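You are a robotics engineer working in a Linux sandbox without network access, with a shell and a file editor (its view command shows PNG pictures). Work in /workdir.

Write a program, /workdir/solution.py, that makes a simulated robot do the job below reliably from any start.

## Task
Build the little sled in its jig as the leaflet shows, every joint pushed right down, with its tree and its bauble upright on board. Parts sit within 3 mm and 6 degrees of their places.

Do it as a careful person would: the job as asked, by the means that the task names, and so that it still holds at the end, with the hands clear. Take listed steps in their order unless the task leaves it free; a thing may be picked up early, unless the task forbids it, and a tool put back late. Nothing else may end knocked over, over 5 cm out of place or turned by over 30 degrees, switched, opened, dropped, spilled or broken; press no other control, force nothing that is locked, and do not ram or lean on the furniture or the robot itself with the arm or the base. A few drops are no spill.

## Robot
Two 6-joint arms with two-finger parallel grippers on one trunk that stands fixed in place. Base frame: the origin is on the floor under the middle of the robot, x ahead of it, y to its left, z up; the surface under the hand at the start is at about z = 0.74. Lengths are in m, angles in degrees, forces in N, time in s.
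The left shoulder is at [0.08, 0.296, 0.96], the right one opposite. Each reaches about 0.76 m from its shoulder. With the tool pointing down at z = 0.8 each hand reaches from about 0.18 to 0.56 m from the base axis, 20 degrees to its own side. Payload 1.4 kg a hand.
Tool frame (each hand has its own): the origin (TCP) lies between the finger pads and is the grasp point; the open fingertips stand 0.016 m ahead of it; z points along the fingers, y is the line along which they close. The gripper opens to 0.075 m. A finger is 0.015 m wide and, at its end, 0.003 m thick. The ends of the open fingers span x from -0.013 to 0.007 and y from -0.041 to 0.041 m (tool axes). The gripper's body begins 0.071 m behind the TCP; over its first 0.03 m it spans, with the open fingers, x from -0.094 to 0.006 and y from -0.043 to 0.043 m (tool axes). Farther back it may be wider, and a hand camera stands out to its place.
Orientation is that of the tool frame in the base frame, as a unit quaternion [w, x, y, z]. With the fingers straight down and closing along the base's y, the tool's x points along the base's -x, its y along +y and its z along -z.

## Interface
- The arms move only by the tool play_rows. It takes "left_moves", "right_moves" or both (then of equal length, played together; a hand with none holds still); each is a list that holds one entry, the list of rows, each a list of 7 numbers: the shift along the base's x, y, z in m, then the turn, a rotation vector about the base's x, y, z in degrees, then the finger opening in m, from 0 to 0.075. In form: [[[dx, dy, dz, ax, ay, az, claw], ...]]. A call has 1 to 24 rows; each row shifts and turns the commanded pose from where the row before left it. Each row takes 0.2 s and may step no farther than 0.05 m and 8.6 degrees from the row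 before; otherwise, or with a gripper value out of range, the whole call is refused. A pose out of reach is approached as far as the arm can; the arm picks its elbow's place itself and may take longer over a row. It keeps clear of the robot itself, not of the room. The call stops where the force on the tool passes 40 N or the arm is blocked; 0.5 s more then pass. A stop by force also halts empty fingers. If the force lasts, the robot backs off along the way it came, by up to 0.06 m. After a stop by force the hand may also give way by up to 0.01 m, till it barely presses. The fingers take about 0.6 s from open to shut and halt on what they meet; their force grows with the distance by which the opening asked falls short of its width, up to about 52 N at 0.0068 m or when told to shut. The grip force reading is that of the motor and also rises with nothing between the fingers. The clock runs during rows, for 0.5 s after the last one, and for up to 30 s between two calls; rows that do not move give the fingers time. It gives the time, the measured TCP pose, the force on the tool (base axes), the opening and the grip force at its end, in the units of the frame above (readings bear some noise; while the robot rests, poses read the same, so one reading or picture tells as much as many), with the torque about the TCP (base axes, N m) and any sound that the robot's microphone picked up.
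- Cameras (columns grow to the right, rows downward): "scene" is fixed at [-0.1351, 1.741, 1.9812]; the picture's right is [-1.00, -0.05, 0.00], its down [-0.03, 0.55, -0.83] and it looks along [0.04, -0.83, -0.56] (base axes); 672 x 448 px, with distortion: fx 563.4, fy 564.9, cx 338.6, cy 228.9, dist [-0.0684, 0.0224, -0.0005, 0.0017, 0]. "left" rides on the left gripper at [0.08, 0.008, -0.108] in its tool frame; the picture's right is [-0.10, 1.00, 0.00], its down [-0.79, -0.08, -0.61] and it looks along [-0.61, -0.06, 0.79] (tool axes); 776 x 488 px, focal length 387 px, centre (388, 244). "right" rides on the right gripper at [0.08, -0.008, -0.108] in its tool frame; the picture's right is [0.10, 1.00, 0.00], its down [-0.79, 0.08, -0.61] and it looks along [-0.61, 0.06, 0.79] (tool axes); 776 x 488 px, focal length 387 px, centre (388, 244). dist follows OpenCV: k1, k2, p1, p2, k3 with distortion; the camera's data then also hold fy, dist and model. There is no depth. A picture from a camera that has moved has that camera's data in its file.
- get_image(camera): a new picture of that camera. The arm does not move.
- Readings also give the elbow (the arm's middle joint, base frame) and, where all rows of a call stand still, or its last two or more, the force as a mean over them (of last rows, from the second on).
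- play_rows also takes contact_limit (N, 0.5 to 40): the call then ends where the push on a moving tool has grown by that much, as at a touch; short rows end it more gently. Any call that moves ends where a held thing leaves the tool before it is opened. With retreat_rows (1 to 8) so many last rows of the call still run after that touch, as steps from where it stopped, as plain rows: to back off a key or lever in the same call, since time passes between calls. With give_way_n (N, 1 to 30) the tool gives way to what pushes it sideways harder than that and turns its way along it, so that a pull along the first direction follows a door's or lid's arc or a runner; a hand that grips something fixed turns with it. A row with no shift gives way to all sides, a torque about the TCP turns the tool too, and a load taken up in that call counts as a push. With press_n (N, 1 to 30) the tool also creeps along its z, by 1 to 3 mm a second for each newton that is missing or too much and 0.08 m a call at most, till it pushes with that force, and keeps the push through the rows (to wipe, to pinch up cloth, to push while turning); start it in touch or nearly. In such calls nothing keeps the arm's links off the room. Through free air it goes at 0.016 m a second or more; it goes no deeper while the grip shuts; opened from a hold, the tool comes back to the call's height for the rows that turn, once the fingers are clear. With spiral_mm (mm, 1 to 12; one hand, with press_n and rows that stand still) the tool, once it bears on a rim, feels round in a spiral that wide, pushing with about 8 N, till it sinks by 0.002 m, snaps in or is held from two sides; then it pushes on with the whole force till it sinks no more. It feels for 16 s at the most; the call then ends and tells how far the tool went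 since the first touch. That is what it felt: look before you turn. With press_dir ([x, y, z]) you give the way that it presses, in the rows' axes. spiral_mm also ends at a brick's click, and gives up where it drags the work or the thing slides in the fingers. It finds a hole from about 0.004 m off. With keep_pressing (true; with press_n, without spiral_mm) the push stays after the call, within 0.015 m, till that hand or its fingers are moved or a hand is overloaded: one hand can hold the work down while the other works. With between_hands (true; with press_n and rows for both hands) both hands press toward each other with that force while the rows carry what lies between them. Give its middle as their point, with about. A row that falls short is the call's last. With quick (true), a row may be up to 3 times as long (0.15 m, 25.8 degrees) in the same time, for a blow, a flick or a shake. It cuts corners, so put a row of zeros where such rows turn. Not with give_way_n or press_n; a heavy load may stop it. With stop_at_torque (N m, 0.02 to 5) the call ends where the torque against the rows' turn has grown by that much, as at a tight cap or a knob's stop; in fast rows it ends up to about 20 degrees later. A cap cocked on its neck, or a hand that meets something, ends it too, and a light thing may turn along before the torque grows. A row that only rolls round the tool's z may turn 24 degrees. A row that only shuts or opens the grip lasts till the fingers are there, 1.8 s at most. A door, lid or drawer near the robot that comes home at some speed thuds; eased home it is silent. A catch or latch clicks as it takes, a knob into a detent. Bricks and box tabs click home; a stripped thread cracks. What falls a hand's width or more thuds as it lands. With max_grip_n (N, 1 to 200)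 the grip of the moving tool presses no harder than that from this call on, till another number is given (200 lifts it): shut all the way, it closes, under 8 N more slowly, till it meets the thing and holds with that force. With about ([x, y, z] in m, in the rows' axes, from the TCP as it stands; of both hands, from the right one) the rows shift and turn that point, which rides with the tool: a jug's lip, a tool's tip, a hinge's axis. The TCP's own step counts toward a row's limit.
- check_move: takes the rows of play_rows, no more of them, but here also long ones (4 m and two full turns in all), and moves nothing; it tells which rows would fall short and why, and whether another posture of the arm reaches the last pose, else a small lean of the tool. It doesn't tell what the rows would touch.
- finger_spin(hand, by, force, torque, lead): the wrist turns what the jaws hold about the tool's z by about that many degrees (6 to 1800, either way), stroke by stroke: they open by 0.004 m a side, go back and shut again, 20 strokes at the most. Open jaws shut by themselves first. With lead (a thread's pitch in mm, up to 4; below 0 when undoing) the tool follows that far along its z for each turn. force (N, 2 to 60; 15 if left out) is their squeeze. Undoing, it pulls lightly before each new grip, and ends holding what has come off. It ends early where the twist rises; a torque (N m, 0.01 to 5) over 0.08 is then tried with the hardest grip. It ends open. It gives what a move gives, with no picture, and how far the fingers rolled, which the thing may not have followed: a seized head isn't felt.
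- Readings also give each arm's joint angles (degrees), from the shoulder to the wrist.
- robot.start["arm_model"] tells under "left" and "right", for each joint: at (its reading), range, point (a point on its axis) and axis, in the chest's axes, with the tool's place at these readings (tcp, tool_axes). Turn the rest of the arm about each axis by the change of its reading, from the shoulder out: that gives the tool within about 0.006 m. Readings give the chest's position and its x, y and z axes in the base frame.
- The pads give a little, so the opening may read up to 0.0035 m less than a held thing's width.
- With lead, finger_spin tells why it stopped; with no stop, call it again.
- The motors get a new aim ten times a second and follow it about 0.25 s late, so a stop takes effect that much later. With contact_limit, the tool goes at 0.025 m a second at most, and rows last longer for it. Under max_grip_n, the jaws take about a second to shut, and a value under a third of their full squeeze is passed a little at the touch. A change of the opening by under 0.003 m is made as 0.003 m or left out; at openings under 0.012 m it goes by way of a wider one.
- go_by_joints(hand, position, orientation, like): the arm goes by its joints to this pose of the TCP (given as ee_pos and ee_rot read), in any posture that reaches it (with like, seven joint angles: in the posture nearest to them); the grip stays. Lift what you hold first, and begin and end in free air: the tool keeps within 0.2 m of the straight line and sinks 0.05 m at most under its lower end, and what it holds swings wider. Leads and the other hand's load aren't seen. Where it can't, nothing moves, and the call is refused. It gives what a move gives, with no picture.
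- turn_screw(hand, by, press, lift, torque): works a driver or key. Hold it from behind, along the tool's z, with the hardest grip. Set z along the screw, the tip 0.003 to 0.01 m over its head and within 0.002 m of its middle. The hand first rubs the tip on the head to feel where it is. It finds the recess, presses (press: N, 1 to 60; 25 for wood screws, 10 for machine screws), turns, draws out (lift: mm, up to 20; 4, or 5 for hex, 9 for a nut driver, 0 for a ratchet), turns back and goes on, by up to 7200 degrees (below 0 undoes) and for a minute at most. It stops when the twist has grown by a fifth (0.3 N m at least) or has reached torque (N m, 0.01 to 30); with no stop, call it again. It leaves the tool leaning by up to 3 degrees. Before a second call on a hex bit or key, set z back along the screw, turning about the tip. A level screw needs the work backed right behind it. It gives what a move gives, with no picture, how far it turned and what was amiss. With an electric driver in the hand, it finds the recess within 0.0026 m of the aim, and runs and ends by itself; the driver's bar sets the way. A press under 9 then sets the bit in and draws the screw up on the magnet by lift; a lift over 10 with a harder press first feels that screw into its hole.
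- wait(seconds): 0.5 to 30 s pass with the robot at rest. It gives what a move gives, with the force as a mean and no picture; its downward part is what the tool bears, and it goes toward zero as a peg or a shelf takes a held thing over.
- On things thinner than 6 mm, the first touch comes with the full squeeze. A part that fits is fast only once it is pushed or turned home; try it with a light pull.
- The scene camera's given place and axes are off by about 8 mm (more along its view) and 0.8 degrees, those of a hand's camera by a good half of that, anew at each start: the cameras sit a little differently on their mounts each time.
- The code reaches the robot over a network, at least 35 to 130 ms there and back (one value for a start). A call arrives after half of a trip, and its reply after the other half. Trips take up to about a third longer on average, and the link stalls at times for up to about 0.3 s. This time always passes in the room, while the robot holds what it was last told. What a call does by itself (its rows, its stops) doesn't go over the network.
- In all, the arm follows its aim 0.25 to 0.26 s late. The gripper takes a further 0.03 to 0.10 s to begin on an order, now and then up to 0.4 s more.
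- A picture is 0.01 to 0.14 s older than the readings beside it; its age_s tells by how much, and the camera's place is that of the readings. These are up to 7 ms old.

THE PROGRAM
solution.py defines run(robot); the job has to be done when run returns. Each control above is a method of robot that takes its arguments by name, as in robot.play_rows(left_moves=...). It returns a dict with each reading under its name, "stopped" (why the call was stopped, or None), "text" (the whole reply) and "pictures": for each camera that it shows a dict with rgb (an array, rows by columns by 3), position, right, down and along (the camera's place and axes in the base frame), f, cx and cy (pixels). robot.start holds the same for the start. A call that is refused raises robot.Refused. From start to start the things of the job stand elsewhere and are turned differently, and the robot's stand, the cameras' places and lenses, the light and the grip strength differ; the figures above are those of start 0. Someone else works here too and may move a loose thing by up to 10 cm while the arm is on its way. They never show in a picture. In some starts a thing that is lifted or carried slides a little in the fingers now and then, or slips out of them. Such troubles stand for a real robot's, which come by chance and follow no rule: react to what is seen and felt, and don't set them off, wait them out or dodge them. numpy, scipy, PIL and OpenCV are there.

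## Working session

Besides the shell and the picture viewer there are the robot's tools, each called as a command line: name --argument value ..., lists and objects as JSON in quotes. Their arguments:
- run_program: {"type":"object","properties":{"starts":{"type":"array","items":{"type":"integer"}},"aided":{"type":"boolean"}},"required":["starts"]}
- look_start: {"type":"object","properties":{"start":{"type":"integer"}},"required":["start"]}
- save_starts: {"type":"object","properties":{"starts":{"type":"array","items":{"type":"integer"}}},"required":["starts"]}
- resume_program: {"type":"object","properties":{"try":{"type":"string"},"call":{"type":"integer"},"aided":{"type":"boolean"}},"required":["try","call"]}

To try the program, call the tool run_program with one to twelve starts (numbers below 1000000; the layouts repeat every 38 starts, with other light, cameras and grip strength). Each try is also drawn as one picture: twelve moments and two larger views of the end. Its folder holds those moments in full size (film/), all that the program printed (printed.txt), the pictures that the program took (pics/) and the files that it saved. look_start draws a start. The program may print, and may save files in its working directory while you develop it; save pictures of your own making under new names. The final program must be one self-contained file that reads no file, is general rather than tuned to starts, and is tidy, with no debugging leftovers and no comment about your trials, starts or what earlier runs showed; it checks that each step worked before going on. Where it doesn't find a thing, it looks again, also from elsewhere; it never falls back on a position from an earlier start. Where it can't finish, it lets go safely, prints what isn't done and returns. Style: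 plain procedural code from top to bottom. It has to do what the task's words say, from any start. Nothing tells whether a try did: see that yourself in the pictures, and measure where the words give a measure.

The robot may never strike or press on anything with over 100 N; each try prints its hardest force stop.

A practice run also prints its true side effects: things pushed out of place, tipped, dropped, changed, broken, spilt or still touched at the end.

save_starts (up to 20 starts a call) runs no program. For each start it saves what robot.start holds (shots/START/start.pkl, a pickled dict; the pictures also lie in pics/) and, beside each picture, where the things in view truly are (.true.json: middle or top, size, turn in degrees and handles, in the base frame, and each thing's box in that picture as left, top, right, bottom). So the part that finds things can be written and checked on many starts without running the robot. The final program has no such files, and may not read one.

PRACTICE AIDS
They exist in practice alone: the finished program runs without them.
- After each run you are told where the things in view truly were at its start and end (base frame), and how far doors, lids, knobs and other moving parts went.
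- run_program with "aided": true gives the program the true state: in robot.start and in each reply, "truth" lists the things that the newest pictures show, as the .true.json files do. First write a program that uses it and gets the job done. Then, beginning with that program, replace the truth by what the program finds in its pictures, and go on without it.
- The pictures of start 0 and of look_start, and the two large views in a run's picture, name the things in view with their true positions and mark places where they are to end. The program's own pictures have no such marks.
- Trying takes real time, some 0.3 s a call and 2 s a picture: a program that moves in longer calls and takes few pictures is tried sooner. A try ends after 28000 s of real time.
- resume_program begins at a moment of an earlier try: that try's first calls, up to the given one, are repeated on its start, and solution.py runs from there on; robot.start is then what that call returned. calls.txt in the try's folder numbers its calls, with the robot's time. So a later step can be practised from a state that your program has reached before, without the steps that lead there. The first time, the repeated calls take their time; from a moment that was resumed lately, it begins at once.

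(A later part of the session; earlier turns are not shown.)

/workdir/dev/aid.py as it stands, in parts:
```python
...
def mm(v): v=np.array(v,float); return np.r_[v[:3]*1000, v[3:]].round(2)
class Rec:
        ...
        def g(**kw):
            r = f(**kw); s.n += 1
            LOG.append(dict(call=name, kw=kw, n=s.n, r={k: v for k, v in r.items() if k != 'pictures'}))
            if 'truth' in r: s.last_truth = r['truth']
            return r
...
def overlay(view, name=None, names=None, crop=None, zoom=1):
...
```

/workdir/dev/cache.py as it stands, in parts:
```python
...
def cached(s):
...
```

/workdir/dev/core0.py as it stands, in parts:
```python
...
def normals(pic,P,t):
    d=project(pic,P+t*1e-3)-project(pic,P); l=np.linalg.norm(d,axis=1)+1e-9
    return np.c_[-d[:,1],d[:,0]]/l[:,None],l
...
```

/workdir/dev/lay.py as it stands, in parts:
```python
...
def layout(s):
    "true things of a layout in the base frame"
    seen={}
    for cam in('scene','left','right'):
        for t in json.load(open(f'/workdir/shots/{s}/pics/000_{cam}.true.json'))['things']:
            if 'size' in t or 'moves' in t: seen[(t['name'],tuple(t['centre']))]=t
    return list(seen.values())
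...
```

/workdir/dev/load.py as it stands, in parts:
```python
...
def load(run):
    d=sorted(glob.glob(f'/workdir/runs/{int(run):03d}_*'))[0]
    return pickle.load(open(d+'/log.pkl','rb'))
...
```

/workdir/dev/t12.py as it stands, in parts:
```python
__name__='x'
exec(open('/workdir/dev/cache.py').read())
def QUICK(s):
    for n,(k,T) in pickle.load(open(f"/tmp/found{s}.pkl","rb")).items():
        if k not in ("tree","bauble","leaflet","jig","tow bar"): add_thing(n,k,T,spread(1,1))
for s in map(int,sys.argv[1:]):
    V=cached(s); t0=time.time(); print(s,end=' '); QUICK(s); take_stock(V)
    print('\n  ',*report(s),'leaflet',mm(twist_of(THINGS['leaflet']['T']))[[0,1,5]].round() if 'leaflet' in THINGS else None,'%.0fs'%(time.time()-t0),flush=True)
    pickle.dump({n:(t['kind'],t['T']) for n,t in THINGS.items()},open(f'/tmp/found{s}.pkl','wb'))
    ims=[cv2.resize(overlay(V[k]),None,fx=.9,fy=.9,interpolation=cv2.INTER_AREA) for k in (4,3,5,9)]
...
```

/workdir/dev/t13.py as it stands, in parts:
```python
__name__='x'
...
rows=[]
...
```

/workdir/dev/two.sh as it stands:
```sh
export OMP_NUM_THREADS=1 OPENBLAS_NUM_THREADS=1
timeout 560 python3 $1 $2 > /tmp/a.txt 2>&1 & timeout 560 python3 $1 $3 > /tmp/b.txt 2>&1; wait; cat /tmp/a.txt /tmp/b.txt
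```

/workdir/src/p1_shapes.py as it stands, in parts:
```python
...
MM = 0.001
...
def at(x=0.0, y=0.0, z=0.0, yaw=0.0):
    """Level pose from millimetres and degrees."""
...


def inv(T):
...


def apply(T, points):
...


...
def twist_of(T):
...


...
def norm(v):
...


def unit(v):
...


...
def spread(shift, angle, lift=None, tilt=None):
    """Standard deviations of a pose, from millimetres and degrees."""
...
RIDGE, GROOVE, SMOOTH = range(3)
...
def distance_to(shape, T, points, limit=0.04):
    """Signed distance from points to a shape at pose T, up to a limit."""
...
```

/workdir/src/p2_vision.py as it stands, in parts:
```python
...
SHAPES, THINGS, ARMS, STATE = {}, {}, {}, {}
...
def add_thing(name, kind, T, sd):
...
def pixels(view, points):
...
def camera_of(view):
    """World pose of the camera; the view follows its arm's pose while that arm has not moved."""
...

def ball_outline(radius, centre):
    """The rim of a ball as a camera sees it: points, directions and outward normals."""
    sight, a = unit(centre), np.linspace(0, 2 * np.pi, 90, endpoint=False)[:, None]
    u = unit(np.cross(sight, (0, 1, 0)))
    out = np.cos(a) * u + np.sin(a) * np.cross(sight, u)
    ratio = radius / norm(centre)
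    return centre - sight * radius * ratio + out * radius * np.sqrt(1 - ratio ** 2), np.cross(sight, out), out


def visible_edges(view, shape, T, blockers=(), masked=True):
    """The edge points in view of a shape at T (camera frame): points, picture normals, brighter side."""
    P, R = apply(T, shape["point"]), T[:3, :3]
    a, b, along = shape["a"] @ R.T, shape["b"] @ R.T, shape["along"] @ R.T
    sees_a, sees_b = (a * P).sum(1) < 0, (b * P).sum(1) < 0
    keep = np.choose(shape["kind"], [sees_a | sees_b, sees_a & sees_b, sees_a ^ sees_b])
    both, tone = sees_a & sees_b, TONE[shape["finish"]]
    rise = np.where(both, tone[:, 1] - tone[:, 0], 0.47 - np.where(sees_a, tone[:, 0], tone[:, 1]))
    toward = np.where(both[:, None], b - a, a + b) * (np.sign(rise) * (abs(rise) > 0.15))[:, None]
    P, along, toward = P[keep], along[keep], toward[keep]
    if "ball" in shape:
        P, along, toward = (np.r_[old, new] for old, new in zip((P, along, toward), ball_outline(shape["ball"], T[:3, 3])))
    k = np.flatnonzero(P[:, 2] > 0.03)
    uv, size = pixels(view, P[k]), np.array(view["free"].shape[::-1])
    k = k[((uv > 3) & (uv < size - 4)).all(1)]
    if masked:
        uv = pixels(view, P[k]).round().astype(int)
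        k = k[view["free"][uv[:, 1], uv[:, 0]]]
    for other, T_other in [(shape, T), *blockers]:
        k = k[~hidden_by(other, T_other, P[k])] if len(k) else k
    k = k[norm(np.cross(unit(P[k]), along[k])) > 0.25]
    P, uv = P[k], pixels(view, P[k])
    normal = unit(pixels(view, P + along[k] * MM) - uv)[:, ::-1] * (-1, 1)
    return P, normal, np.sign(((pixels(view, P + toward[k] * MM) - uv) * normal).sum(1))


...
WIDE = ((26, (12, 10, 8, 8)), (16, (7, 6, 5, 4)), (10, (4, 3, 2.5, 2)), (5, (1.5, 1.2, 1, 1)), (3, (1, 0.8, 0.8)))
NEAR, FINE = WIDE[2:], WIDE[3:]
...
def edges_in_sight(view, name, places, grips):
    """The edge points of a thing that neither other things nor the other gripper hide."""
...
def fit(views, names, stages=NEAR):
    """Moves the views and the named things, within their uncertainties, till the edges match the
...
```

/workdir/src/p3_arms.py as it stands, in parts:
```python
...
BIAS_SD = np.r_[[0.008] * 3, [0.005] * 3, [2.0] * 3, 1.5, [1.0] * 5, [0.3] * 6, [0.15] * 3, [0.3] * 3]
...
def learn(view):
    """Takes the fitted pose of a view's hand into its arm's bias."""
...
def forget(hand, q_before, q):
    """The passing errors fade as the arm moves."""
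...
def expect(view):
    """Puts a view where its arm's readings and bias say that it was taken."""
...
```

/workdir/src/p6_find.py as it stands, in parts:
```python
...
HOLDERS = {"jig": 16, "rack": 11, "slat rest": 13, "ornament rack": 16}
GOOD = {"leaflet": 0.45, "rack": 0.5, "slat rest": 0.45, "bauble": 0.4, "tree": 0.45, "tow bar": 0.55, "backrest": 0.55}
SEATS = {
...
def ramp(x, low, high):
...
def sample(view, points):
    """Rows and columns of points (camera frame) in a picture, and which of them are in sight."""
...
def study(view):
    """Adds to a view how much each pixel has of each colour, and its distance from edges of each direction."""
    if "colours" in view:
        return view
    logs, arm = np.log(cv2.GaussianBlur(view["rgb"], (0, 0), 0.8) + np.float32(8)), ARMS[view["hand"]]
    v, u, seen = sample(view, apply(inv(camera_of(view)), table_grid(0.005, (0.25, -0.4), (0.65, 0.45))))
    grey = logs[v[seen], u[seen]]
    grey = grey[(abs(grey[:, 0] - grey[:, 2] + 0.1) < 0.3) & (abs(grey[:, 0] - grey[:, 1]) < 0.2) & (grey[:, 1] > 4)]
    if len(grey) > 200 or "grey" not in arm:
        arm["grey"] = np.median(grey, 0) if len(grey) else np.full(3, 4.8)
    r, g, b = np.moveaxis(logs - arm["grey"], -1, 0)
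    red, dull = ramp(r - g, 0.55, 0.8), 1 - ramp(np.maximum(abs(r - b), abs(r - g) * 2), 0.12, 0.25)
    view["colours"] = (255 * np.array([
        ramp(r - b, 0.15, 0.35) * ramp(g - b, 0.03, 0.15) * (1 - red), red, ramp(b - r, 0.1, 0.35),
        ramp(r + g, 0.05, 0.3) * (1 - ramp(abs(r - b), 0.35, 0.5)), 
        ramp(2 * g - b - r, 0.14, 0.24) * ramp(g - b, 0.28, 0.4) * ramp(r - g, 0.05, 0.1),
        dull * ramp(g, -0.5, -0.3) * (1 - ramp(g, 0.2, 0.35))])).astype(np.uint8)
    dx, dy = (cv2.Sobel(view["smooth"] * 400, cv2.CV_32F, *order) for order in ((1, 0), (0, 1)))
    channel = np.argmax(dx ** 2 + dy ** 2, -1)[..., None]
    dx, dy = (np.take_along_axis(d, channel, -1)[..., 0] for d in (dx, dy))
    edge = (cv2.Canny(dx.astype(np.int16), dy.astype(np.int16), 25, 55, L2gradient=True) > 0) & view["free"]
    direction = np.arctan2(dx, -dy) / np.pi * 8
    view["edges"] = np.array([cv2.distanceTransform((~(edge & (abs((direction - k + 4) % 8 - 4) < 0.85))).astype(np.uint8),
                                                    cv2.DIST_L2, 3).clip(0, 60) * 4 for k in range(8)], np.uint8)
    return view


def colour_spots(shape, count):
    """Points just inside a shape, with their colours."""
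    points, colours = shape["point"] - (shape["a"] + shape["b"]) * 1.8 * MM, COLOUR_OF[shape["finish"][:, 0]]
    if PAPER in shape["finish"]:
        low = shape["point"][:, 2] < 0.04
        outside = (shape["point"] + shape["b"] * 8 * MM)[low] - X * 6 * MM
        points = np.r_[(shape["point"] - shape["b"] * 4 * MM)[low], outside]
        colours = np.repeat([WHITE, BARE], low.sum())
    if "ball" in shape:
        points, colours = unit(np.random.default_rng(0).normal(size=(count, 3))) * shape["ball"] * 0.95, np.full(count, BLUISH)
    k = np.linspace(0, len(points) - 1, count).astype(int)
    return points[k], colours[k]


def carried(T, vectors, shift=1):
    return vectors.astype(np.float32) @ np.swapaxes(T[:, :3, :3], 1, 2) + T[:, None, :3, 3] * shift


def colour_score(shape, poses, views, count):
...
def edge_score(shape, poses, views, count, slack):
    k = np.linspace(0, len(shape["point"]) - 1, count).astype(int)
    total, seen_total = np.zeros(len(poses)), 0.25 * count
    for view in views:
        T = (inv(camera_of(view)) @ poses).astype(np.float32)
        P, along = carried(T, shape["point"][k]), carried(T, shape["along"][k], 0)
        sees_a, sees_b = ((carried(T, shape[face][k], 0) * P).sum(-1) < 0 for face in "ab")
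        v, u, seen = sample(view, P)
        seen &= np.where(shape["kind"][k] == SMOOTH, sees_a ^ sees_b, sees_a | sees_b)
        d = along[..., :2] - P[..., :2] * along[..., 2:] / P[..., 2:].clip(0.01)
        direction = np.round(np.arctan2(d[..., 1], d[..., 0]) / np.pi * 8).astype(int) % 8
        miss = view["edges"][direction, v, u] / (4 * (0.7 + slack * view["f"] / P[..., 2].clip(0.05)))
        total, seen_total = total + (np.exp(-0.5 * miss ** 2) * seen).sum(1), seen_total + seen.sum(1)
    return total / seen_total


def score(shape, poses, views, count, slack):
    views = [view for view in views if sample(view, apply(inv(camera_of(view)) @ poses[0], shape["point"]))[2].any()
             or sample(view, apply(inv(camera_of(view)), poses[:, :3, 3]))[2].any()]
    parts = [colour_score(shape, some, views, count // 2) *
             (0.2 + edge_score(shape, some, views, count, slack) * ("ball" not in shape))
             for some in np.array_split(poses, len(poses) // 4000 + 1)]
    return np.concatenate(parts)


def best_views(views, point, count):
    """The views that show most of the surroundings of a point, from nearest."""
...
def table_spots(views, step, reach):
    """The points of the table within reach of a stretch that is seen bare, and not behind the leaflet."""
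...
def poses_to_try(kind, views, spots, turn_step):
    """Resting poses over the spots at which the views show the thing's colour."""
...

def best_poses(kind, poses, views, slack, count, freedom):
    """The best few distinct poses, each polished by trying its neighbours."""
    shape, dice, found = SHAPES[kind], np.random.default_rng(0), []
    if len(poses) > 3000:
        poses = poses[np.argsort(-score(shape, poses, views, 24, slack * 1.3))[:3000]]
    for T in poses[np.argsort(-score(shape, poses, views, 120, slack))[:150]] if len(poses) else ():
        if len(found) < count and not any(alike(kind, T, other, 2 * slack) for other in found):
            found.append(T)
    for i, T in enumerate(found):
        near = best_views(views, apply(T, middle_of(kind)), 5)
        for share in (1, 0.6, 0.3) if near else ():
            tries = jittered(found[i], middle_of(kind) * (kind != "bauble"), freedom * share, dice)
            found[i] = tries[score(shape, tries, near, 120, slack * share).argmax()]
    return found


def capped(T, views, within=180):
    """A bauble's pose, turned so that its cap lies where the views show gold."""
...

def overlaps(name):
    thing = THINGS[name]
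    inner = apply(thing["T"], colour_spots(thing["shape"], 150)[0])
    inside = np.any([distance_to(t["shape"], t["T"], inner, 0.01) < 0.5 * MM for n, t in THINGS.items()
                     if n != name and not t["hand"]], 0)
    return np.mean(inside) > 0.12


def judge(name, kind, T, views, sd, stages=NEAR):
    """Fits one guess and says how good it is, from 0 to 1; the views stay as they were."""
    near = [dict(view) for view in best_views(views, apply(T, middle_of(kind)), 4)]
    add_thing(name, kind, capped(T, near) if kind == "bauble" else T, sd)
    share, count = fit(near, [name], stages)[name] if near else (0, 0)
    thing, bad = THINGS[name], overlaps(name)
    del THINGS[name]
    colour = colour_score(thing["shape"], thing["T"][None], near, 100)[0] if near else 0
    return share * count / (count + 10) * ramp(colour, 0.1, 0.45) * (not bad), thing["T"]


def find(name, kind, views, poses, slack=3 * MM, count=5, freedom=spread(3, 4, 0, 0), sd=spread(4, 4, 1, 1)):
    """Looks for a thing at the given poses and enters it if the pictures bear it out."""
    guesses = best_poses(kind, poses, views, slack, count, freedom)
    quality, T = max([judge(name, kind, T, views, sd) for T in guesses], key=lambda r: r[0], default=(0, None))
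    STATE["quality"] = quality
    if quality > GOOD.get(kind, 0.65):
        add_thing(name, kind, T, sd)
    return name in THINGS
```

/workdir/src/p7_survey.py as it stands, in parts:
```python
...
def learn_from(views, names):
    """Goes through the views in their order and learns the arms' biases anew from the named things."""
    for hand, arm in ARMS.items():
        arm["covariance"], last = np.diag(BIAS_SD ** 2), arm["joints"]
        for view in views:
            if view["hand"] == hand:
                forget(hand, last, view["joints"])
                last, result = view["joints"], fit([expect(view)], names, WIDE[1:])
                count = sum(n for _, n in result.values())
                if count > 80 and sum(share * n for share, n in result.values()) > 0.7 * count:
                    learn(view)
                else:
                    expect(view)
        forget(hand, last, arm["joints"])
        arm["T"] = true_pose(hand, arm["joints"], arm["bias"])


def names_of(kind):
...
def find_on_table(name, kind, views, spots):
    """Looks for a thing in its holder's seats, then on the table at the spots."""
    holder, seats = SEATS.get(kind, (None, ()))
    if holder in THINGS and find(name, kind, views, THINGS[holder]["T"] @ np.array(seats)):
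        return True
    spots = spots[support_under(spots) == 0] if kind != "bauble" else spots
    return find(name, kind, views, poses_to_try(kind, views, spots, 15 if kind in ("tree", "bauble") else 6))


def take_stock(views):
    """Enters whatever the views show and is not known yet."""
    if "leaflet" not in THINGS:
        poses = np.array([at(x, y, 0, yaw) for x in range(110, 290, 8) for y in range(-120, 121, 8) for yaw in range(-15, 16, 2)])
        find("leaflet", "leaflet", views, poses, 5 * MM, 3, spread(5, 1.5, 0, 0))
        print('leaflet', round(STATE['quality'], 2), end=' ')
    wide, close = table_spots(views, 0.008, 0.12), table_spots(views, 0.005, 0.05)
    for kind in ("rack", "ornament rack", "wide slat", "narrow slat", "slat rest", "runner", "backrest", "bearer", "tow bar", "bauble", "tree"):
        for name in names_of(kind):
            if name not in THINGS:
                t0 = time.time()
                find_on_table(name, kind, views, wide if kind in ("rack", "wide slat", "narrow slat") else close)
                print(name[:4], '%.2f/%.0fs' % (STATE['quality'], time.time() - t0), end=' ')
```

View /workdir/pics/a.png

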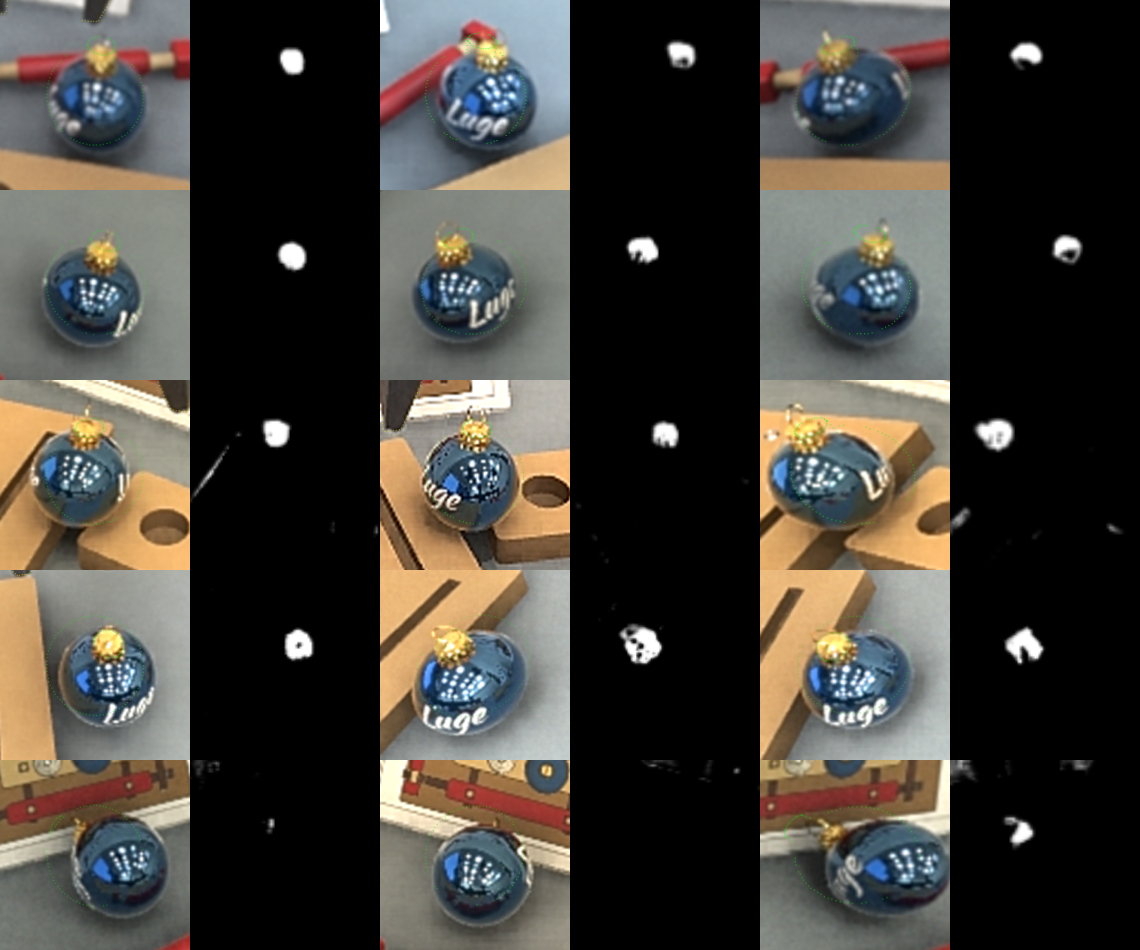

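```bash
cd /workdir; python3 - <<'E'
s=open('src/p2_vision.py').read()
i=s.index('def ball_outline'); j=s.index('def visible_edges')
s=s[:i]+'''def ball_outline(radius, centre, count=90):
    """The rim of a ball (or of a stack of them) as a camera sees it: points, directions and outward normals."""
    centre, a = centre[..., None, :], np.linspace(0, 2 * np.pi, count, endpoint=False)[:, None]
    sight, ratio = unit(centre), (radius / norm(centre)[..., None]).clip(0, 0.9)
    u = unit(np.cross(sight, (0, 1, 0)))
    out = np.cos(a) * u + np.sin(a) * np.cross(sight, u)
    return centre - sight * radius * ratio + out * radius * np.sqrt(1 - ratio ** 2), np.cross(sight, out), out


'''+s[j:]
s=s.replace('''        P, along, toward = (np.r_[old, new] for old, new in zip((P, along, toward), ball_outline(shape["ball"], T[:3, 3])))''','''        P, along, toward = ball_outline(shape["ball"], T[:3, 3])''')
open('src/p2_vision.py','w').write(s)
s=open('src/p6_find.py').read()
s=s.replace('''        P, along = carried(T, shape["point"][k]), carried(T, shape["along"][k], 0)
        sees_a, sees_b = ((carried(T, shape[face][k], 0) * P).sum(-1) < 0 for face in "ab")
        v, u, seen = sample(view, P)
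        seen &= np.where(shape["kind"][k] == SMOOTH, sees_a ^ sees_b, sees_a | sees_b)
''','''        if "ball" in shape:
            P, along, _ = ball_outline(shape["ball"], T[:, :3, 3], count)
            v, u, seen = sample(view, P)
        else:
            P, along = carried(T, shape["point"][k]), carried(T, shape["along"][k], 0)
            sees_a, sees_b = ((carried(T, shape[face][k], 0) * P).sum(-1) < 0 for face in "ab")
            v, u, seen = sample(view, P)
            seen &= np.where(shape["kind"][k] == SMOOTH, sees_a ^ sees_b, sees_a | sees_b)
''')
s=s.replace('''    parts = [colour_score(shape, some, views, count // 2) *
             (0.2 + edge_score(shape, some, views, count, slack) * ("ball" not in shape))
''','''    parts = [colour_score(shape, some, views, count // 2).clip(0, 0.55 if "ball" in shape else 1) *
             (0.2 + edge_score(shape, some, views, count, slack))
''')
s=s.replace('''    add_thing(name, kind, capped(T, near) if kind == "bauble" else T, sd)
    share, count = fit(near, [name], stages)[name] if near else (0, 0)
''','''    add_thing(name, kind, T, sd)
    share, count = fit(near, [name], FINE if kind == "bauble" else stages)[name] if near else (0, 0)
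    if kind == "bauble":
        THINGS[name]["T"] = capped(THINGS[name]["T"], near)
''')
s=s.replace('for share in (1, 0.6, 0.3) if near','for share in (1, 0.6, 0.3, 0.15) if near')
open('src/p6_find.py','w').write(s)
E
sh dev/two.sh dev/t12.py "0 3 7 10 13" "14 19 25 31 34" | cut -c1-200; python3 dev/t13.py
```

```text
0 leaflet 0.82 tow  0.74/2s baub 0.52/1s tree 0.83/6s 
   base err [1.3 1.7 0.1] jig [519. 130.  -0.] ['tow bar [4, -1, 0]'] leaflet [217.  13.  -2.] 10s
3 leaflet 0.92 tow  0.82/2s baub 0.64/1s tree 0.85/8s 
   base err [-2.7 -0.1 -0.2] jig [469.  80.  -0.] ['tow bar [3, -1, -1]', 'bauble [6, 0, -1]'] leaflet [210.  79.  -3.] 13s
7 leaflet 0.93 tow  0.88/2s baub 0.65/1s tree 0.86/8s 
   base err [3.9 6.1 0.4] jig [520. 130.   0.] ['bauble [5, 1, 0]'] leaflet [229.   8.  -1.] 13s
10 leaflet 0.83 tow  0.84/2s baub 0.62/1s tree 0.84/5s 
   base err [-1.6 -2.3  0.1] jig [470.  80.   0.] [] leaflet [212. -12.  -2.] 10s
13 leaflet 0.8 tow  0.83/2s baub 0.64/1s tree 0.83/7s 
   base err [-1.   1.2  0. ] jig [420. 130.  -0.] ['tow bar [3, 0, -1]'] leaflet [212.  46.   0.] 12s
14 leaflet 0.95 tow  0.90/2s baub 0.54/1s tree 0.85/4s 
   base err [0.3 2.1 1. ] jig [570.  80.   0.] ['bauble [5, -2, -2]'] leaflet [186.  72. -12.] 9s
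19 leaflet 0.94 narr 0.00/2s tow  0.51/2s baub 0.55/1s tree 0.40/7s 
   base err [ 2.6  4.3 -0.9] jig [420. 180.   0.] ['narrow slat [-3, 119, 0]', 'tow bar None', 'tree None'] leaflet [221.  -2.   1.] 14s
25 leaflet 0.69 tow  0.87/2s baub 0.64/1s tree 0.73/7s 
   base err [ 9.6 -0.5 -0.5] jig [420. 130.  -0.] ['bauble [4, 1, 1]'] leaflet [211.  13.   1.] 12s
31 leaflet 0.75 tow  0.89/2s baub 0.52/1s tree 0.00/8s 
   base err [4.2 0.4 0.2] jig [ 459. -275.  -45.] ['tow bar [3, -1, 0]', 'tree None'] leaflet [199.  66.  -6.] 12s
34 leaflet 0.88 tow  0.84/2s baub 0.67/1s tree 0.88/0s 
   base err [1.5 6.7 0.5] jig [470.  80.  -0.] ['tow bar [2, -2, -1]', 'bauble [4, 3, 1]'] leaflet [196.  71.   4.] 5s
0 [ 0.1178 -0.2058  0.0224] [-0.08 -0.05  1.  ]
3 [ 0.1727 -0.2406  0.0219] [-0.06 -0.01  1.  ]
14 [ 0.0574 -0.0796  0.0346] [ 0.05 -0.14  0.99]
19 [ 0.0526 -0.0951  0.0223] [ 0.07 -0.    1.  ]
25 [ 0.1774 -0.1242  0.0225] [ 0.96  0.28 -0.07]
```

View /workdir/pics/s19.png

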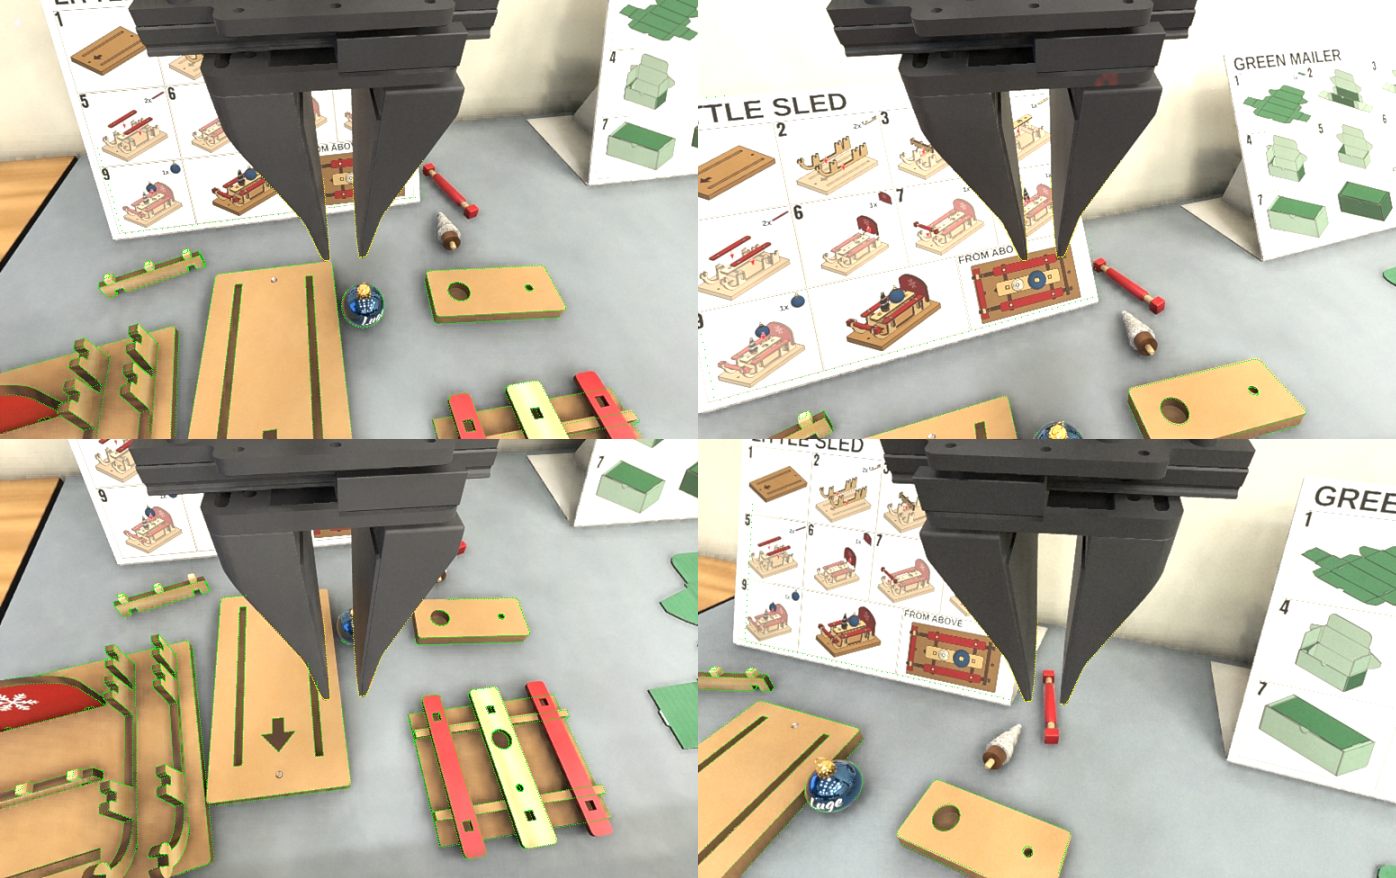

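```bash
cd /workdir; python3 - <<'E'
s=open('src/p6_find.py').read()
i=s.index('def overlaps(name)'); j=s.index('def judge(')
s=s[:i]+s[j:]
s=s.replace('''def best_poses(''','''def overlapping(kind, poses, count, depth):
    """At which of the poses a thing of this kind would stick in something else."""
    inner = carried(poses, colour_spots(SHAPES[kind], count)[0])
    inside = np.zeros(inner.shape[:2], bool)
    for thing in THINGS.values():
        if not thing["hand"]:
            inside |= distance_to(thing["shape"], thing["T"], inner.reshape(-1, 3), 0.005).reshape(inside.shape) < -depth
    return inside.mean(1) > 0.12


def best_poses(''')
s=s.replace('''    if len(poses) > 3000:
        poses = poses[np.argsort(-score(shape, poses, views, 24, slack * 1.3))[:3000]]
''','''    if len(poses) > 3000:
        poses = poses[np.argsort(-score(shape, poses, views, 24, slack * 1.3))[:6000]]
    if len(poses) > 10:
        poses = poses[~overlapping(kind, poses, 16, 0)][:3000]
''')
s=s.replace('''    thing, bad = THINGS[name], overlaps(name)
    del THINGS[name]
''','''    thing = THINGS.pop(name)
    bad = overlapping(kind, thing["T"][None], 150, -0.5 * MM)[0]
''')
open('src/p6_find.py','w').write(s)
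s=open('src/p7_survey.py').read()
s=s.replace('''        for name in names_of(kind):
            if name not in THINGS:
''','''        if kind in ("slat rest", "bauble") and any(name not in THINGS for name in ("tow bar", "tree", "bauble")):
            fit(views, [name for name in THINGS if name != "leaflet"], WIDE[1:])
        for name in names_of(kind):
            if name not in THINGS:
''')
open('src/p7_survey.py','w').write(s)
E
sed -i 's/"jig","tow bar")/"jig","tow bar","narrow slat")/' dev/t12.py
sh dev/two.sh dev/t12.py "0 3 7 10 13" "14 19 25 31 34" | cut -c1-200
```

```text
0 leaflet 0.82 narr 0.46/2s narr 0.46/2s tow  0.72/2s baub 0.52/1s tree 0.83/6s 
   base err [0.7 1.6 0. ] jig [520. 130.  -0.] ['narrow slat None', 'narrow slat None'] leaflet [217.  13.  -2.] 19s
3 leaflet 0.92 narr 0.44/2s narr 0.44/2s tow  0.82/2s baub 0.63/1s tree 0.85/8s 
   base err [-3.1 -0.2 -0.2] jig [470.  80.  -0.] ['narrow slat None', 'narrow slat None', 'bauble [6, 1, -1]'] leaflet [210.  79.  -3.] 21s
7 leaflet 0.93 narr 0.52/2s narr 0.52/2s tow  0.88/2s baub 0.63/1s tree 0.85/8s 
   base err [3.8 6.3 0.5] jig [520. 130.   0.] ['narrow slat None', 'narrow slat None', 'bauble [4, 2, -1]'] leaflet [229.   8.  -1.] 21s
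10 leaflet 0.83 narr 0.48/2s narr 0.48/2s tow  0.83/2s baub 0.63/1s tree 0.84/5s 
   base err [-1.9 -2.   0.1] jig [470.  80.   0.] ['narrow slat None', 'narrow slat None'] leaflet [212. -12.  -2.] 18s
13 leaflet 0.8 narr 0.63/2s narr 0.63/2s tow  0.83/2s baub 0.77/1s tree 0.85/7s 
   base err [-1.2  0.9  0.1] jig [420. 130.  -0.] ['narrow slat None', 'narrow slat None', 'bauble [4, 3, -1]'] leaflet [212.  46.   0.] 20s
14 leaflet 0.95 narr 0.50/2s narr 0.50/2s tow  0.90/2s baub 0.54/1s tree 0.89/4s 
   base err [0.3 2.5 1.1] jig [570.  80.   0.] ['narrow slat None', 'narrow slat None', 'bauble [4, -3, -2]'] leaflet [186.  72. -12.] 19s
19 leaflet 0.94 narr 0.70/2s narr 0.22/2s tow  0.49/2s baub 0.55/1s tree 0.47/7s 
   base err [ 2.3  4.1 -0.9] jig [420. 180.   0.] ['narrow slat [-48, -1, 0]', 'narrow slat [-51, 119, 0]', 'tow bar None', 'tree [68, 111, 1]'] leaflet [221.  -2.   1.] 18s
25 leaflet 0.69 narr 0.72/2s narr 0.55/2s tow  0.87/2s baub 0.70/1s tree 0.72/7s 
   base err [ 9.2 -0.7 -0.6] jig [420. 130.   0.] ['narrow slat [-35, 1, 0]', 'narrow slat [-32, 121, 0]', 'bauble [5, 1, 0]'] leaflet [211.  13.   1.] 20s
31 leaflet 0.75 narr 0.22/2s narr 0.22/2s tow  0.89/2s baub 0.54/1s tree 0.46/8s 
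   base err [3.5 0.9 0.1] jig [ 460. -276.  -45.] ['narrow slat None', 'narrow slat None', 'tree [63, 249, -27]'] leaflet [199.  66.  -6.] 21s
34 leaflet 0.88 narr 0.47/2s narr 0.47/2s tow  0.84/2s baub 0.67/1s tree 0.88/0s 
   base err [0.9 6.8 0.4] jig [470.  80.   0.] ['narrow slat None', 'narrow slat None', 'bauble [5, 3, 1]'] leaflet [196.  71.   4.] 14s
```

```bash
cd /workdir; sed -i 's/spots = spots\[support_under(spots) == 0\] if kind != "bauble" else spots/spots = spots if kind in ("bauble", "wide slat", "narrow slat") and "slat rest" in THINGS else spots[support_under(spots) == 0]/' src/p7_survey.py; python3 - <<'E'
__name__='x'
exec(open('/workdir/dev/cache.py').read())
tiles=[]
for s,kind,tn in ((19,'tow bar','tow bar'),(19,'tree','mini yarn tree'),(31,'tree','mini yarn tree')):
    V=cached(s)
    for n,(k,T) in pickle.load(open(f"/tmp/found{s}.pkl","rb")).items():
        if k not in('tree','narrow slat'): add_thing(n,k,T,spread(1,1))
    B=inv(np.load(f'dev/jig{s}.npy')); t=[t for t in layout(s) if t['name']==tn][0]; c=apply(B,t['centre']); print(c,t['yaw'])
    spots=table_spots(V,.005,.05); print('nearest spot',norm(spots-c*(1,1,0)).min())
    P=poses_to_try(kind,V,spots[norm(spots-c)<.06],6); G=best_poses(kind,P,V,.003,3,spread(3,4,0,0)); print(len(P),[round(judge('x',kind,T,V,spread(4,4,1,1))[0],2) for T in G])
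    if G: add_thing('x',kind,G[0],spread(1,1))
    row=[]
    for v in best_views(V,c,4):
        Pc=apply(inv(camera_of(v)),c); uv=pixels(v,Pc); r=int(65*MM*v['f']/Pc[2])
        im=np.ascontiguousarray(overlay(v,zoom=2)[::-1,::-1])
        row.append(cv2.resize(cv2.getRectSubPix(im,(4*r,4*r),tuple(map(float,uv*2+1))),(250,250),interpolation=cv2.INTER_AREA)[::-1,::-1]); print(' view',[i for i,w in enumerate(V) if w is v],end='')
    tiles.append(np.hstack(row+[row[0]*0]*(4-len(row))))
cv2.imwrite('pics/a.png',np.vstack(tiles))
E
```

```text
[ 0.23134993 -0.2512397   0.008     ] -163.0
nearest spot 0.0007195550137199957
3930 [np.float64(0.51), np.float64(0.51), np.float64(0.51)]
 view [3] view [8] view [7] view [4][ 0.15237318 -0.22117855  0.01      ] -108.0
nearest spot 0.0017712359650468349
2976 [np.float64(0.62), np.float64(0.63), np.float64(0.63)]
 view [9] view [3] view [4] view [8][ 0.12807005 -0.21750427  0.037     ] -162.0
nearest spot 0.0011601639371519852
3724 [np.float64(0.84), np.float64(0.84), np.float64(0.45)]
 view [6] view [7]
```

View /workdir/pics/a.png

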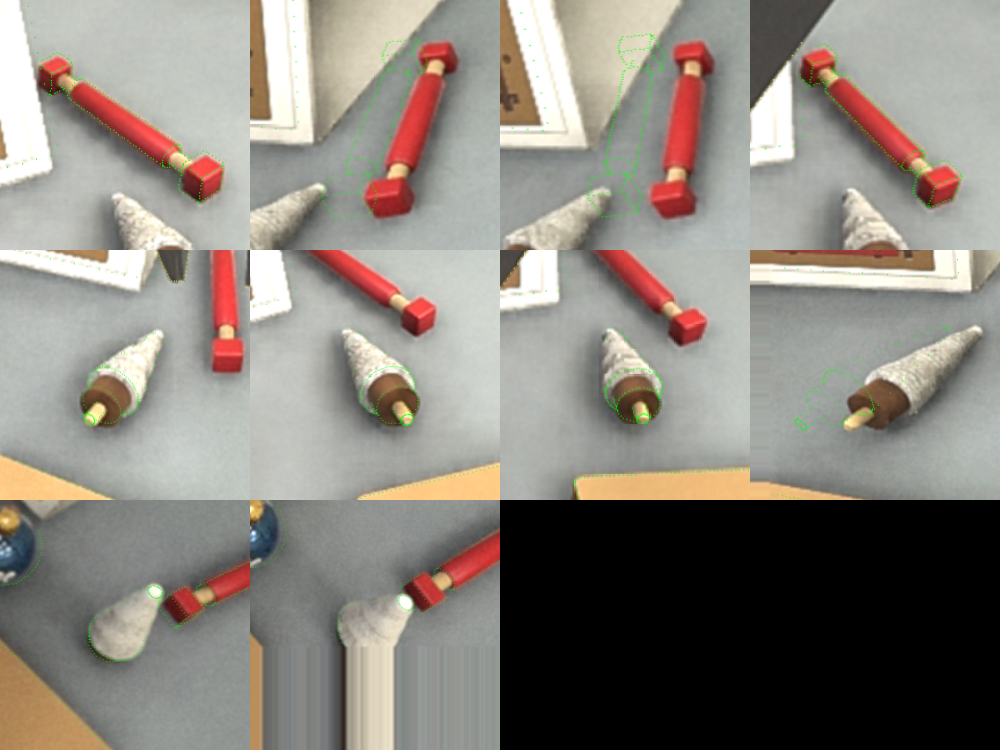

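```bash
cd /workdir; python3 - <<'E'
__name__='x'
exec(open('/workdir/dev/cache.py').read())
for s in (19,25,0):
    V=cached(s); print(s, 'bias', {h:np.r_[ARMS[h]['bias'][:6]*1000,ARMS[h]['bias'][6:21]].round(1).tolist() for h in ['right']})
    for n,(k,T) in pickle.load(open(f"/tmp/found{s}.pkl","rb")).items():
        if k not in('narrow slat','leaflet','tree','bauble') and n!='jig': add_thing(n,k,T,spread(1,.5))
    for i,v in enumerate(V):
        if v['hand']=='left' and s!=19: continue
        w=dict(v); sd=np.sqrt(np.diag(v['prior'])); j=fit([dict(v)],['jig'],FINE)['jig']; w['prior']=np.diag(spread(10,2)**2)
        r=fit([w],list(THINGS),WIDE[:1]*2+WIDE); n=sum(x[1] for x in r.values())
        print(' ',i,v['joints'].round(),'jig %.2f/%d'%j,'all %.2f/%d'%(sum(a*b for a,b in r.values())/max(n,1),n),mm(twist_of(inv(v['T'])@w['T'])).round(1),'sd',mm(sd).round(1))
E
```

```text
19 bias {'right': [3.6, -7.5, 3.8, -5.9, 1.2, -14.2, 0.5, 1.4, 0.7, 0.4, 0.6, 0.4, 1.3, -0.4, 0.2, -0.0, 0.3, 0.3, 0.2, 0.0, -0.0]}
  0 [14. 13. -0. 87.  2. 14.] jig 1.00/986 all 0.93/3667 [ 0.3  0.3  1.4  0.2 -0.1 -0. ] sd [11.9 12.  13.3  2.4  3.2  2.7]
  1 [ 12.  22. -15.  78.  -0.  12.] jig 1.00/741 all 0.95/2255 [ 0.4  0.4  0.7  0.1 -0.1 -0. ] sd [2.5 2.6 4.5 0.5 0.6 0.4]
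  2 [ 7. 20. -9. 57. -2.  7.] jig 1.00/215 all 0.95/510 [-0.   0.2  0.9  0.1 -0.   0. ] sd [3.2 2.2 2.5 0.5 0.5 0.4]
  3 [-28.  27. -19.  60.   7. -17.] jig 1.00/93 all 0.99/450 [ 0.4 -0.8  0.3 -0.2 -0.   0.2] sd [3.4 3.6 2.6 0.6 0.7 0.4]
  4 [-29.  28. -23.  81.   3. -28.] jig 1.00/566 all 0.94/2402 [ 0.3 -0.6  0.3 -0.2 -0.   0. ] sd [2.4 2.3 2.2 0.6 0.6 0.4]
  5 [-30.  22. -11.  88.  -5. -29.] jig 0.99/679 all 0.91/4406 [-0.2 -1.2  0.8 -0.3 -0.  -0.1] sd [2.  2.  1.4 0.4 0.4 0.3]
  6 [-14.  14.  -1.  83.  -2. -14.] jig 0.00/0 all 0.50/1149 [-2.8  7.7 16.  -2.1 -3.2 -2.7] sd [11.8 12.  13.6  2.4  3.3  2.7]
  7 [-12.  22. -15.  78.   1. -12.] jig 0.00/0 all 0.92/603 [-0.8 16.  -4.8 -1.5  1.8 -0.3] sd [12.  13.3 16.8  2.3  3.5  2.7]
  8 [ -7.  21. -10.  57.   3.  -7.] jig 0.00/0 all 0.99/120 [ 0.4 12.5  1.8 -1.3  0.3 -0.4] sd [13.9 14.5 18.5  2.3  3.6  2.7]
  9 [ 28.  27. -19.  61.  -7.  17.] jig 0.97/452 all 0.97/925 [-2.2 -0.6  1.5 -0.2  0.2 -0.2] sd [14.1 14.8 20.4  2.5  3.6  2.7]
  10 [ 29.  27. -22.  80.  -3.  29.] jig 0.97/661 all 0.92/1560 [ 1.   0.2 -0.3  0.1 -0.1  0.1] sd [6.  2.3 4.9 0.8 0.7 0.6]
  11 [ 30.  22. -11.  82.   5.  30.] jig 0.97/983 all 0.87/2517 [-0.   0.4  1.8 -0.1 -0.1  0. ] sd [2.8 1.7 3.  0.4 0.5 0.4]
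25 bias {'right': [1.1, 1.0, 1.0, -4.8, 0.9, -3.3, 0.4, -1.6, -3.8, -0.7, 0.2, -0.1, 0.1, 0.3, -0.9, 0.0, 0.1, 0.0, 0.1, -0.0, 0.0]}
  6 [-14.  14.  -1.  87.  -2. -14.] jig 1.00/412 all 0.90/1980 [-2.1  2.1  5.4 -0.3 -0.1  0. ] sd [11.9 11.9 13.3  2.4  3.2  2.7]
  7 [-12.  22. -15.  78.   1. -12.] jig 1.00/70 all 0.91/929 [ 0.  -0.3 -2.1  0.3  0.7 -0. ] sd [8.2 4.5 8.8 0.7 0.7 0.7]
  8 [-7. 20. -9. 57.  3. -7.] jig 0.00/0 all 0.92/196 [-0.6 -3.4 -4.6  0.7  1.2 -0.3] sd [ 7.8  5.5 10.5  0.9  0.8  0.7]
  9 [ 28.  27. -20.  61.  -7.  17.] jig 1.00/459 all 0.94/1466 [ 0.1  0.4 -2.   0.2  0.  -0. ] sd [ 8.2  7.  11.9  1.1  1.1  0.8]
  10 [ 29.  28. -23.  81.  -3.  29.] jig 1.00/846 all 0.94/2519 [ 0.8  0.   0.2 -0.  -0.1  0.1] sd [4.1 2.1 3.4 0.6 0.6 0.5]
  11 [ 29.  23. -13.  88.   4.  29.] jig 1.00/1036 all 0.88/3933 [ 0.6 -0.   1.9 -0.2 -0.2  0.1] sd [2.3 1.6 2.2 0.4 0.4 0.4]
0 bias {'right': [-2.4, -2.0, 2.2, -3.1, -0.1, -2.0, -0.3, -0.8, 0.6, -0.0, -0.2, -0.4, 0.0, 0.9, 0.1, -0.0, 0.3, -0.1, 0.1, 0.0, -0.0]}
  6 [-14.  14.  -1.  86.  -2. -14.] jig 1.00/473 all 0.85/1753 [-0.9  4.3  8.2 -0.4 -0.3  0.2] sd [11.9 12.  13.3  2.3  3.3  2.7]
  7 [-12.  22. -15.  78.   1. -12.] jig 1.00/219 all 0.81/1853 [ 2.1  3.4  5.9 -0.3 -0.2  0.4] sd [6.1 4.6 7.4 0.6 0.7 0.6]
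  8 [ -7.  21. -10.  57.   3.  -7.] jig 1.00/37 all 0.86/739 [1.8 2.5 1.2 0.2 0.2 0.3] sd [6.3 4.2 6.7 0.6 0.6 0.6]
  9 [ 28.  27. -19.  61.  -6.  17.] jig 0.99/813 all 0.90/2663 [ 0.6  0.1  0.1  0.  -0.1  0.1] sd [7.  5.6 7.2 0.8 0.8 0.6]
  10 [ 29.  28. -23.  81.  -3.  28.] jig 0.99/1037 all 0.86/3683 [ 0.2 -0.6  1.2 -0.2 -0.   0. ] sd [2.8 2.  2.3 0.5 0.5 0.4]
  11 [ 30.  22. -11.  88.   5.  30.] jig 0.97/770 all 0.85/3213 [-0.5 -0.   1.8 -0.2 -0.  -0. ] sd [2.  1.7 2.3 0.4 0.4 0.4]
```

```bash
cd /workdir; python3 - <<'E'
s=open('src/p6_find.py').read()
i=s.index('    r, g, b = np.moveaxis(logs - arm["grey"]'); j=s.index('    view["colours"] =')
s=s[:i]+'''    r, g, b = np.moveaxis(logs - arm["grey"], -1, 0)
    red, dull = ramp(r - g, 0.55, 0.8), 1 - ramp(np.maximum(abs(r - b), abs(r - g) * 2), 0.12, 0.25)
    weight = (dull * (abs(g) < 0.3)).astype(np.float32)
    light = g - cv2.blur(g.astype(np.float32) * weight, (91, 91)) / (cv2.blur(weight, (91, 91)) + 0.02)
'''+s[j:]
s=s.replace('ramp(r + g, 0.05, 0.3) * (1 - ramp(abs(r - b), 0.35, 0.5)), \n','ramp(2 * light + r - g, 0.08, 0.3) * (1 - ramp(abs(r - b), 0.3, 0.45)),\n')
s=s.replace('dull * ramp(g, -0.5, -0.3) * (1 - ramp(g, 0.2, 0.35))','dull * ramp(light, -0.5, -0.3) * (1 - ramp(light, 0.15, 0.3))')
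s=s.replace('"tree": 0.45','"tree": 0.55')
open('src/p6_find.py','w').write(s)
s=open('src/p7_survey.py').read()
s=s.replace('''        arm["covariance"], last = np.diag(BIAS_SD ** 2), arm["joints"]
        for view in views:
            if view["hand"] == hand:
                forget(hand, last, view["joints"])
                last, result = view["joints"], fit([expect(view)], names, WIDE[1:])
                count = sum(n for _, n in result.values())
                if count > 80 and sum(share * n for share, n in result.values()) > 0.7 * count:
                    learn(view)
                else:
                    expect(view)
''','''        arm["covariance"], last = np.diag(BIAS_SD ** 2), arm["joints"]
        mine = [view for view in views if view["hand"] == hand]
        for view in sorted(mine, key=lambda v: -len(edges_in_sight(v, "jig", {"jig": at()}, {})[0])):
            forget(hand, last, view["joints"])
            last, result = view["joints"], fit([expect(view)], names, WIDE)
            count = sum(n for _, n in result.values())
            if count > 80 and sum(share * n for share, n in result.values()) > 0.7 * count:
                learn(view)
            else:
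                expect(view)
''')
s=s.replace('''        if kind in ("slat rest", "bauble") and any(name not in THINGS for name in ("tow bar", "tree", "bauble")):
            fit(views, [name for name in THINGS if name != "leaflet"], WIDE[1:])
''','''        if kind == "tow bar" and first:
            names = [name for name in THINGS if name != "leaflet"]
            fit(views, names)
            for name in names[1:]:
                THINGS[name]["sd"] = spread(1, 0.5, 0.3, 0.2)
            learn_from(views, names)
''').replace('def take_stock(views):','def take_stock(views, first=True):')
open('src/p7_survey.py','w').write(s)
E
rm /tmp/cal*.pkl; sed -i 's/QUICK(s); //' dev/t12.py
sh dev/two.sh dev/t12.py "0 3 7 19" "14 25 31 34" | cut -c1-260
```

```text
0 leaflet 0.77 rack 0.74/10s orna 0.98/12s wide 0.83/11s narr 0.85/2s narr 0.84/2s slat 0.89/0s runn 0.85/0s runn 0.83/0s back 0.92/0s bear 0.86/13s bear 0.81/13s tow  0.71/2s baub 0.49/1s tree 0.84/4s 
   base err [1.4 1.8 0.2] jig [520. 130.  -0.] ['tow bar [3, 0, -1]'] leaflet [220.  15.  -1.] 77s
3 leaflet 0.86 rack 0.70/10s orna 0.99/12s wide 0.88/14s narr 0.87/2s narr 0.82/2s slat 0.91/0s runn 0.83/0s runn 0.80/0s back 0.86/0s bear 0.81/0s bear 0.77/12s tow  0.80/2s baub 0.55/1s tree 0.85/4s 
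   base err [-3.   0.1 -0.2] jig [470.  80.  -0.] [] leaflet [209.  78.  -3.] 67s
7 leaflet 0.9 rack 0.71/9s orna 0.99/12s wide 0.91/11s narr 0.87/2s narr 0.86/2s slat 0.92/0s runn 0.90/0s runn 0.88/0s back 0.95/0s bear 0.91/0s bear 0.86/0s tow  0.88/2s baub 0.54/1s tree 0.85/4s 
   base err [3.6 6.2 0.5] jig [520. 130.  -0.] [] leaflet [229.   8.  -1.] 54s
19 leaflet 0.93 rack 0.73/7s orna 0.99/10s wide 0.76/8s narr 0.86/2s narr 0.72/2s slat 0.79/0s runn 0.90/0s runn 0.89/0s back 0.95/0s bear 0.82/0s bear 0.69/0s tow  0.71/2s baub 0.58/1s tree 0.46/5s 
   base err [ 1.8  2.9 -1. ] jig [420. 180.  -0.] ['bearer [-231, 82, 4]', 'tow bar [3, -2, -1]', 'tree None'] leaflet [223.   9.   1.] 43s
14 leaflet 0.95 rack 0.77/11s orna 0.96/13s wide 0.88/14s narr 0.92/2s narr 0.87/3s slat 0.91/0s runn 0.89/0s runn 0.85/0s back 0.92/0s bear 0.91/13s bear 0.89/12s tow  0.89/2s baub 0.54/1s tree 0.89/3s 
   base err [0.8 2.5 1.3] jig [570.  80.  -0.] ['bauble [5, -2, -2]'] leaflet [188.  73. -12.] 81s
25 leaflet 0.63 rack 0.78/9s orna 0.98/12s wide 0.85/11s narr 0.92/2s narr 0.87/2s slat 0.89/0s runn 0.84/0s runn 0.83/0s back 0.92/0s bear 0.79/11s bear 0.78/12s tow  0.86/2s baub 0.62/1s tree 0.74/5s 
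   base err [ 9.5 -0.6 -0.6] jig [420. 130.  -0.] ['bauble [3, 1, 1]'] leaflet [214.  -4.   3.] 74s
31 leaflet 0.74 rack 0.70/11s orna 0.97/12s wide 0.75/14s narr 0.80/2s narr 0.77/2s slat 0.86/0s runn 0.85/0s runn 0.84/0s back 0.62/0s bear 0.79/0s bear 0.82/15s tow  0.85/2s baub 0.44/1s tree 0.40/3s 
   base err [3.9 0.6 0.2] jig [ 460. -275.  -45.] ['tree None'] leaflet [199.  66.  -6.] 71s
34 leaflet 0.86 rack 0.75/11s orna 0.90/13s wide 0.82/15s narr 0.91/2s narr 0.84/2s slat 0.90/0s runn 0.88/0s runn 0.85/0s back 0.92/0s bear 0.88/13s bear 0.87/13s tow  0.83/2s baub 0.63/1s tree 0.87/0s 
   base err [1.5 7.  0.5] jig [470.  80.  -0.] ['bauble [3, 2, 1]'] leaflet [196.  71.   4.] 80s
```

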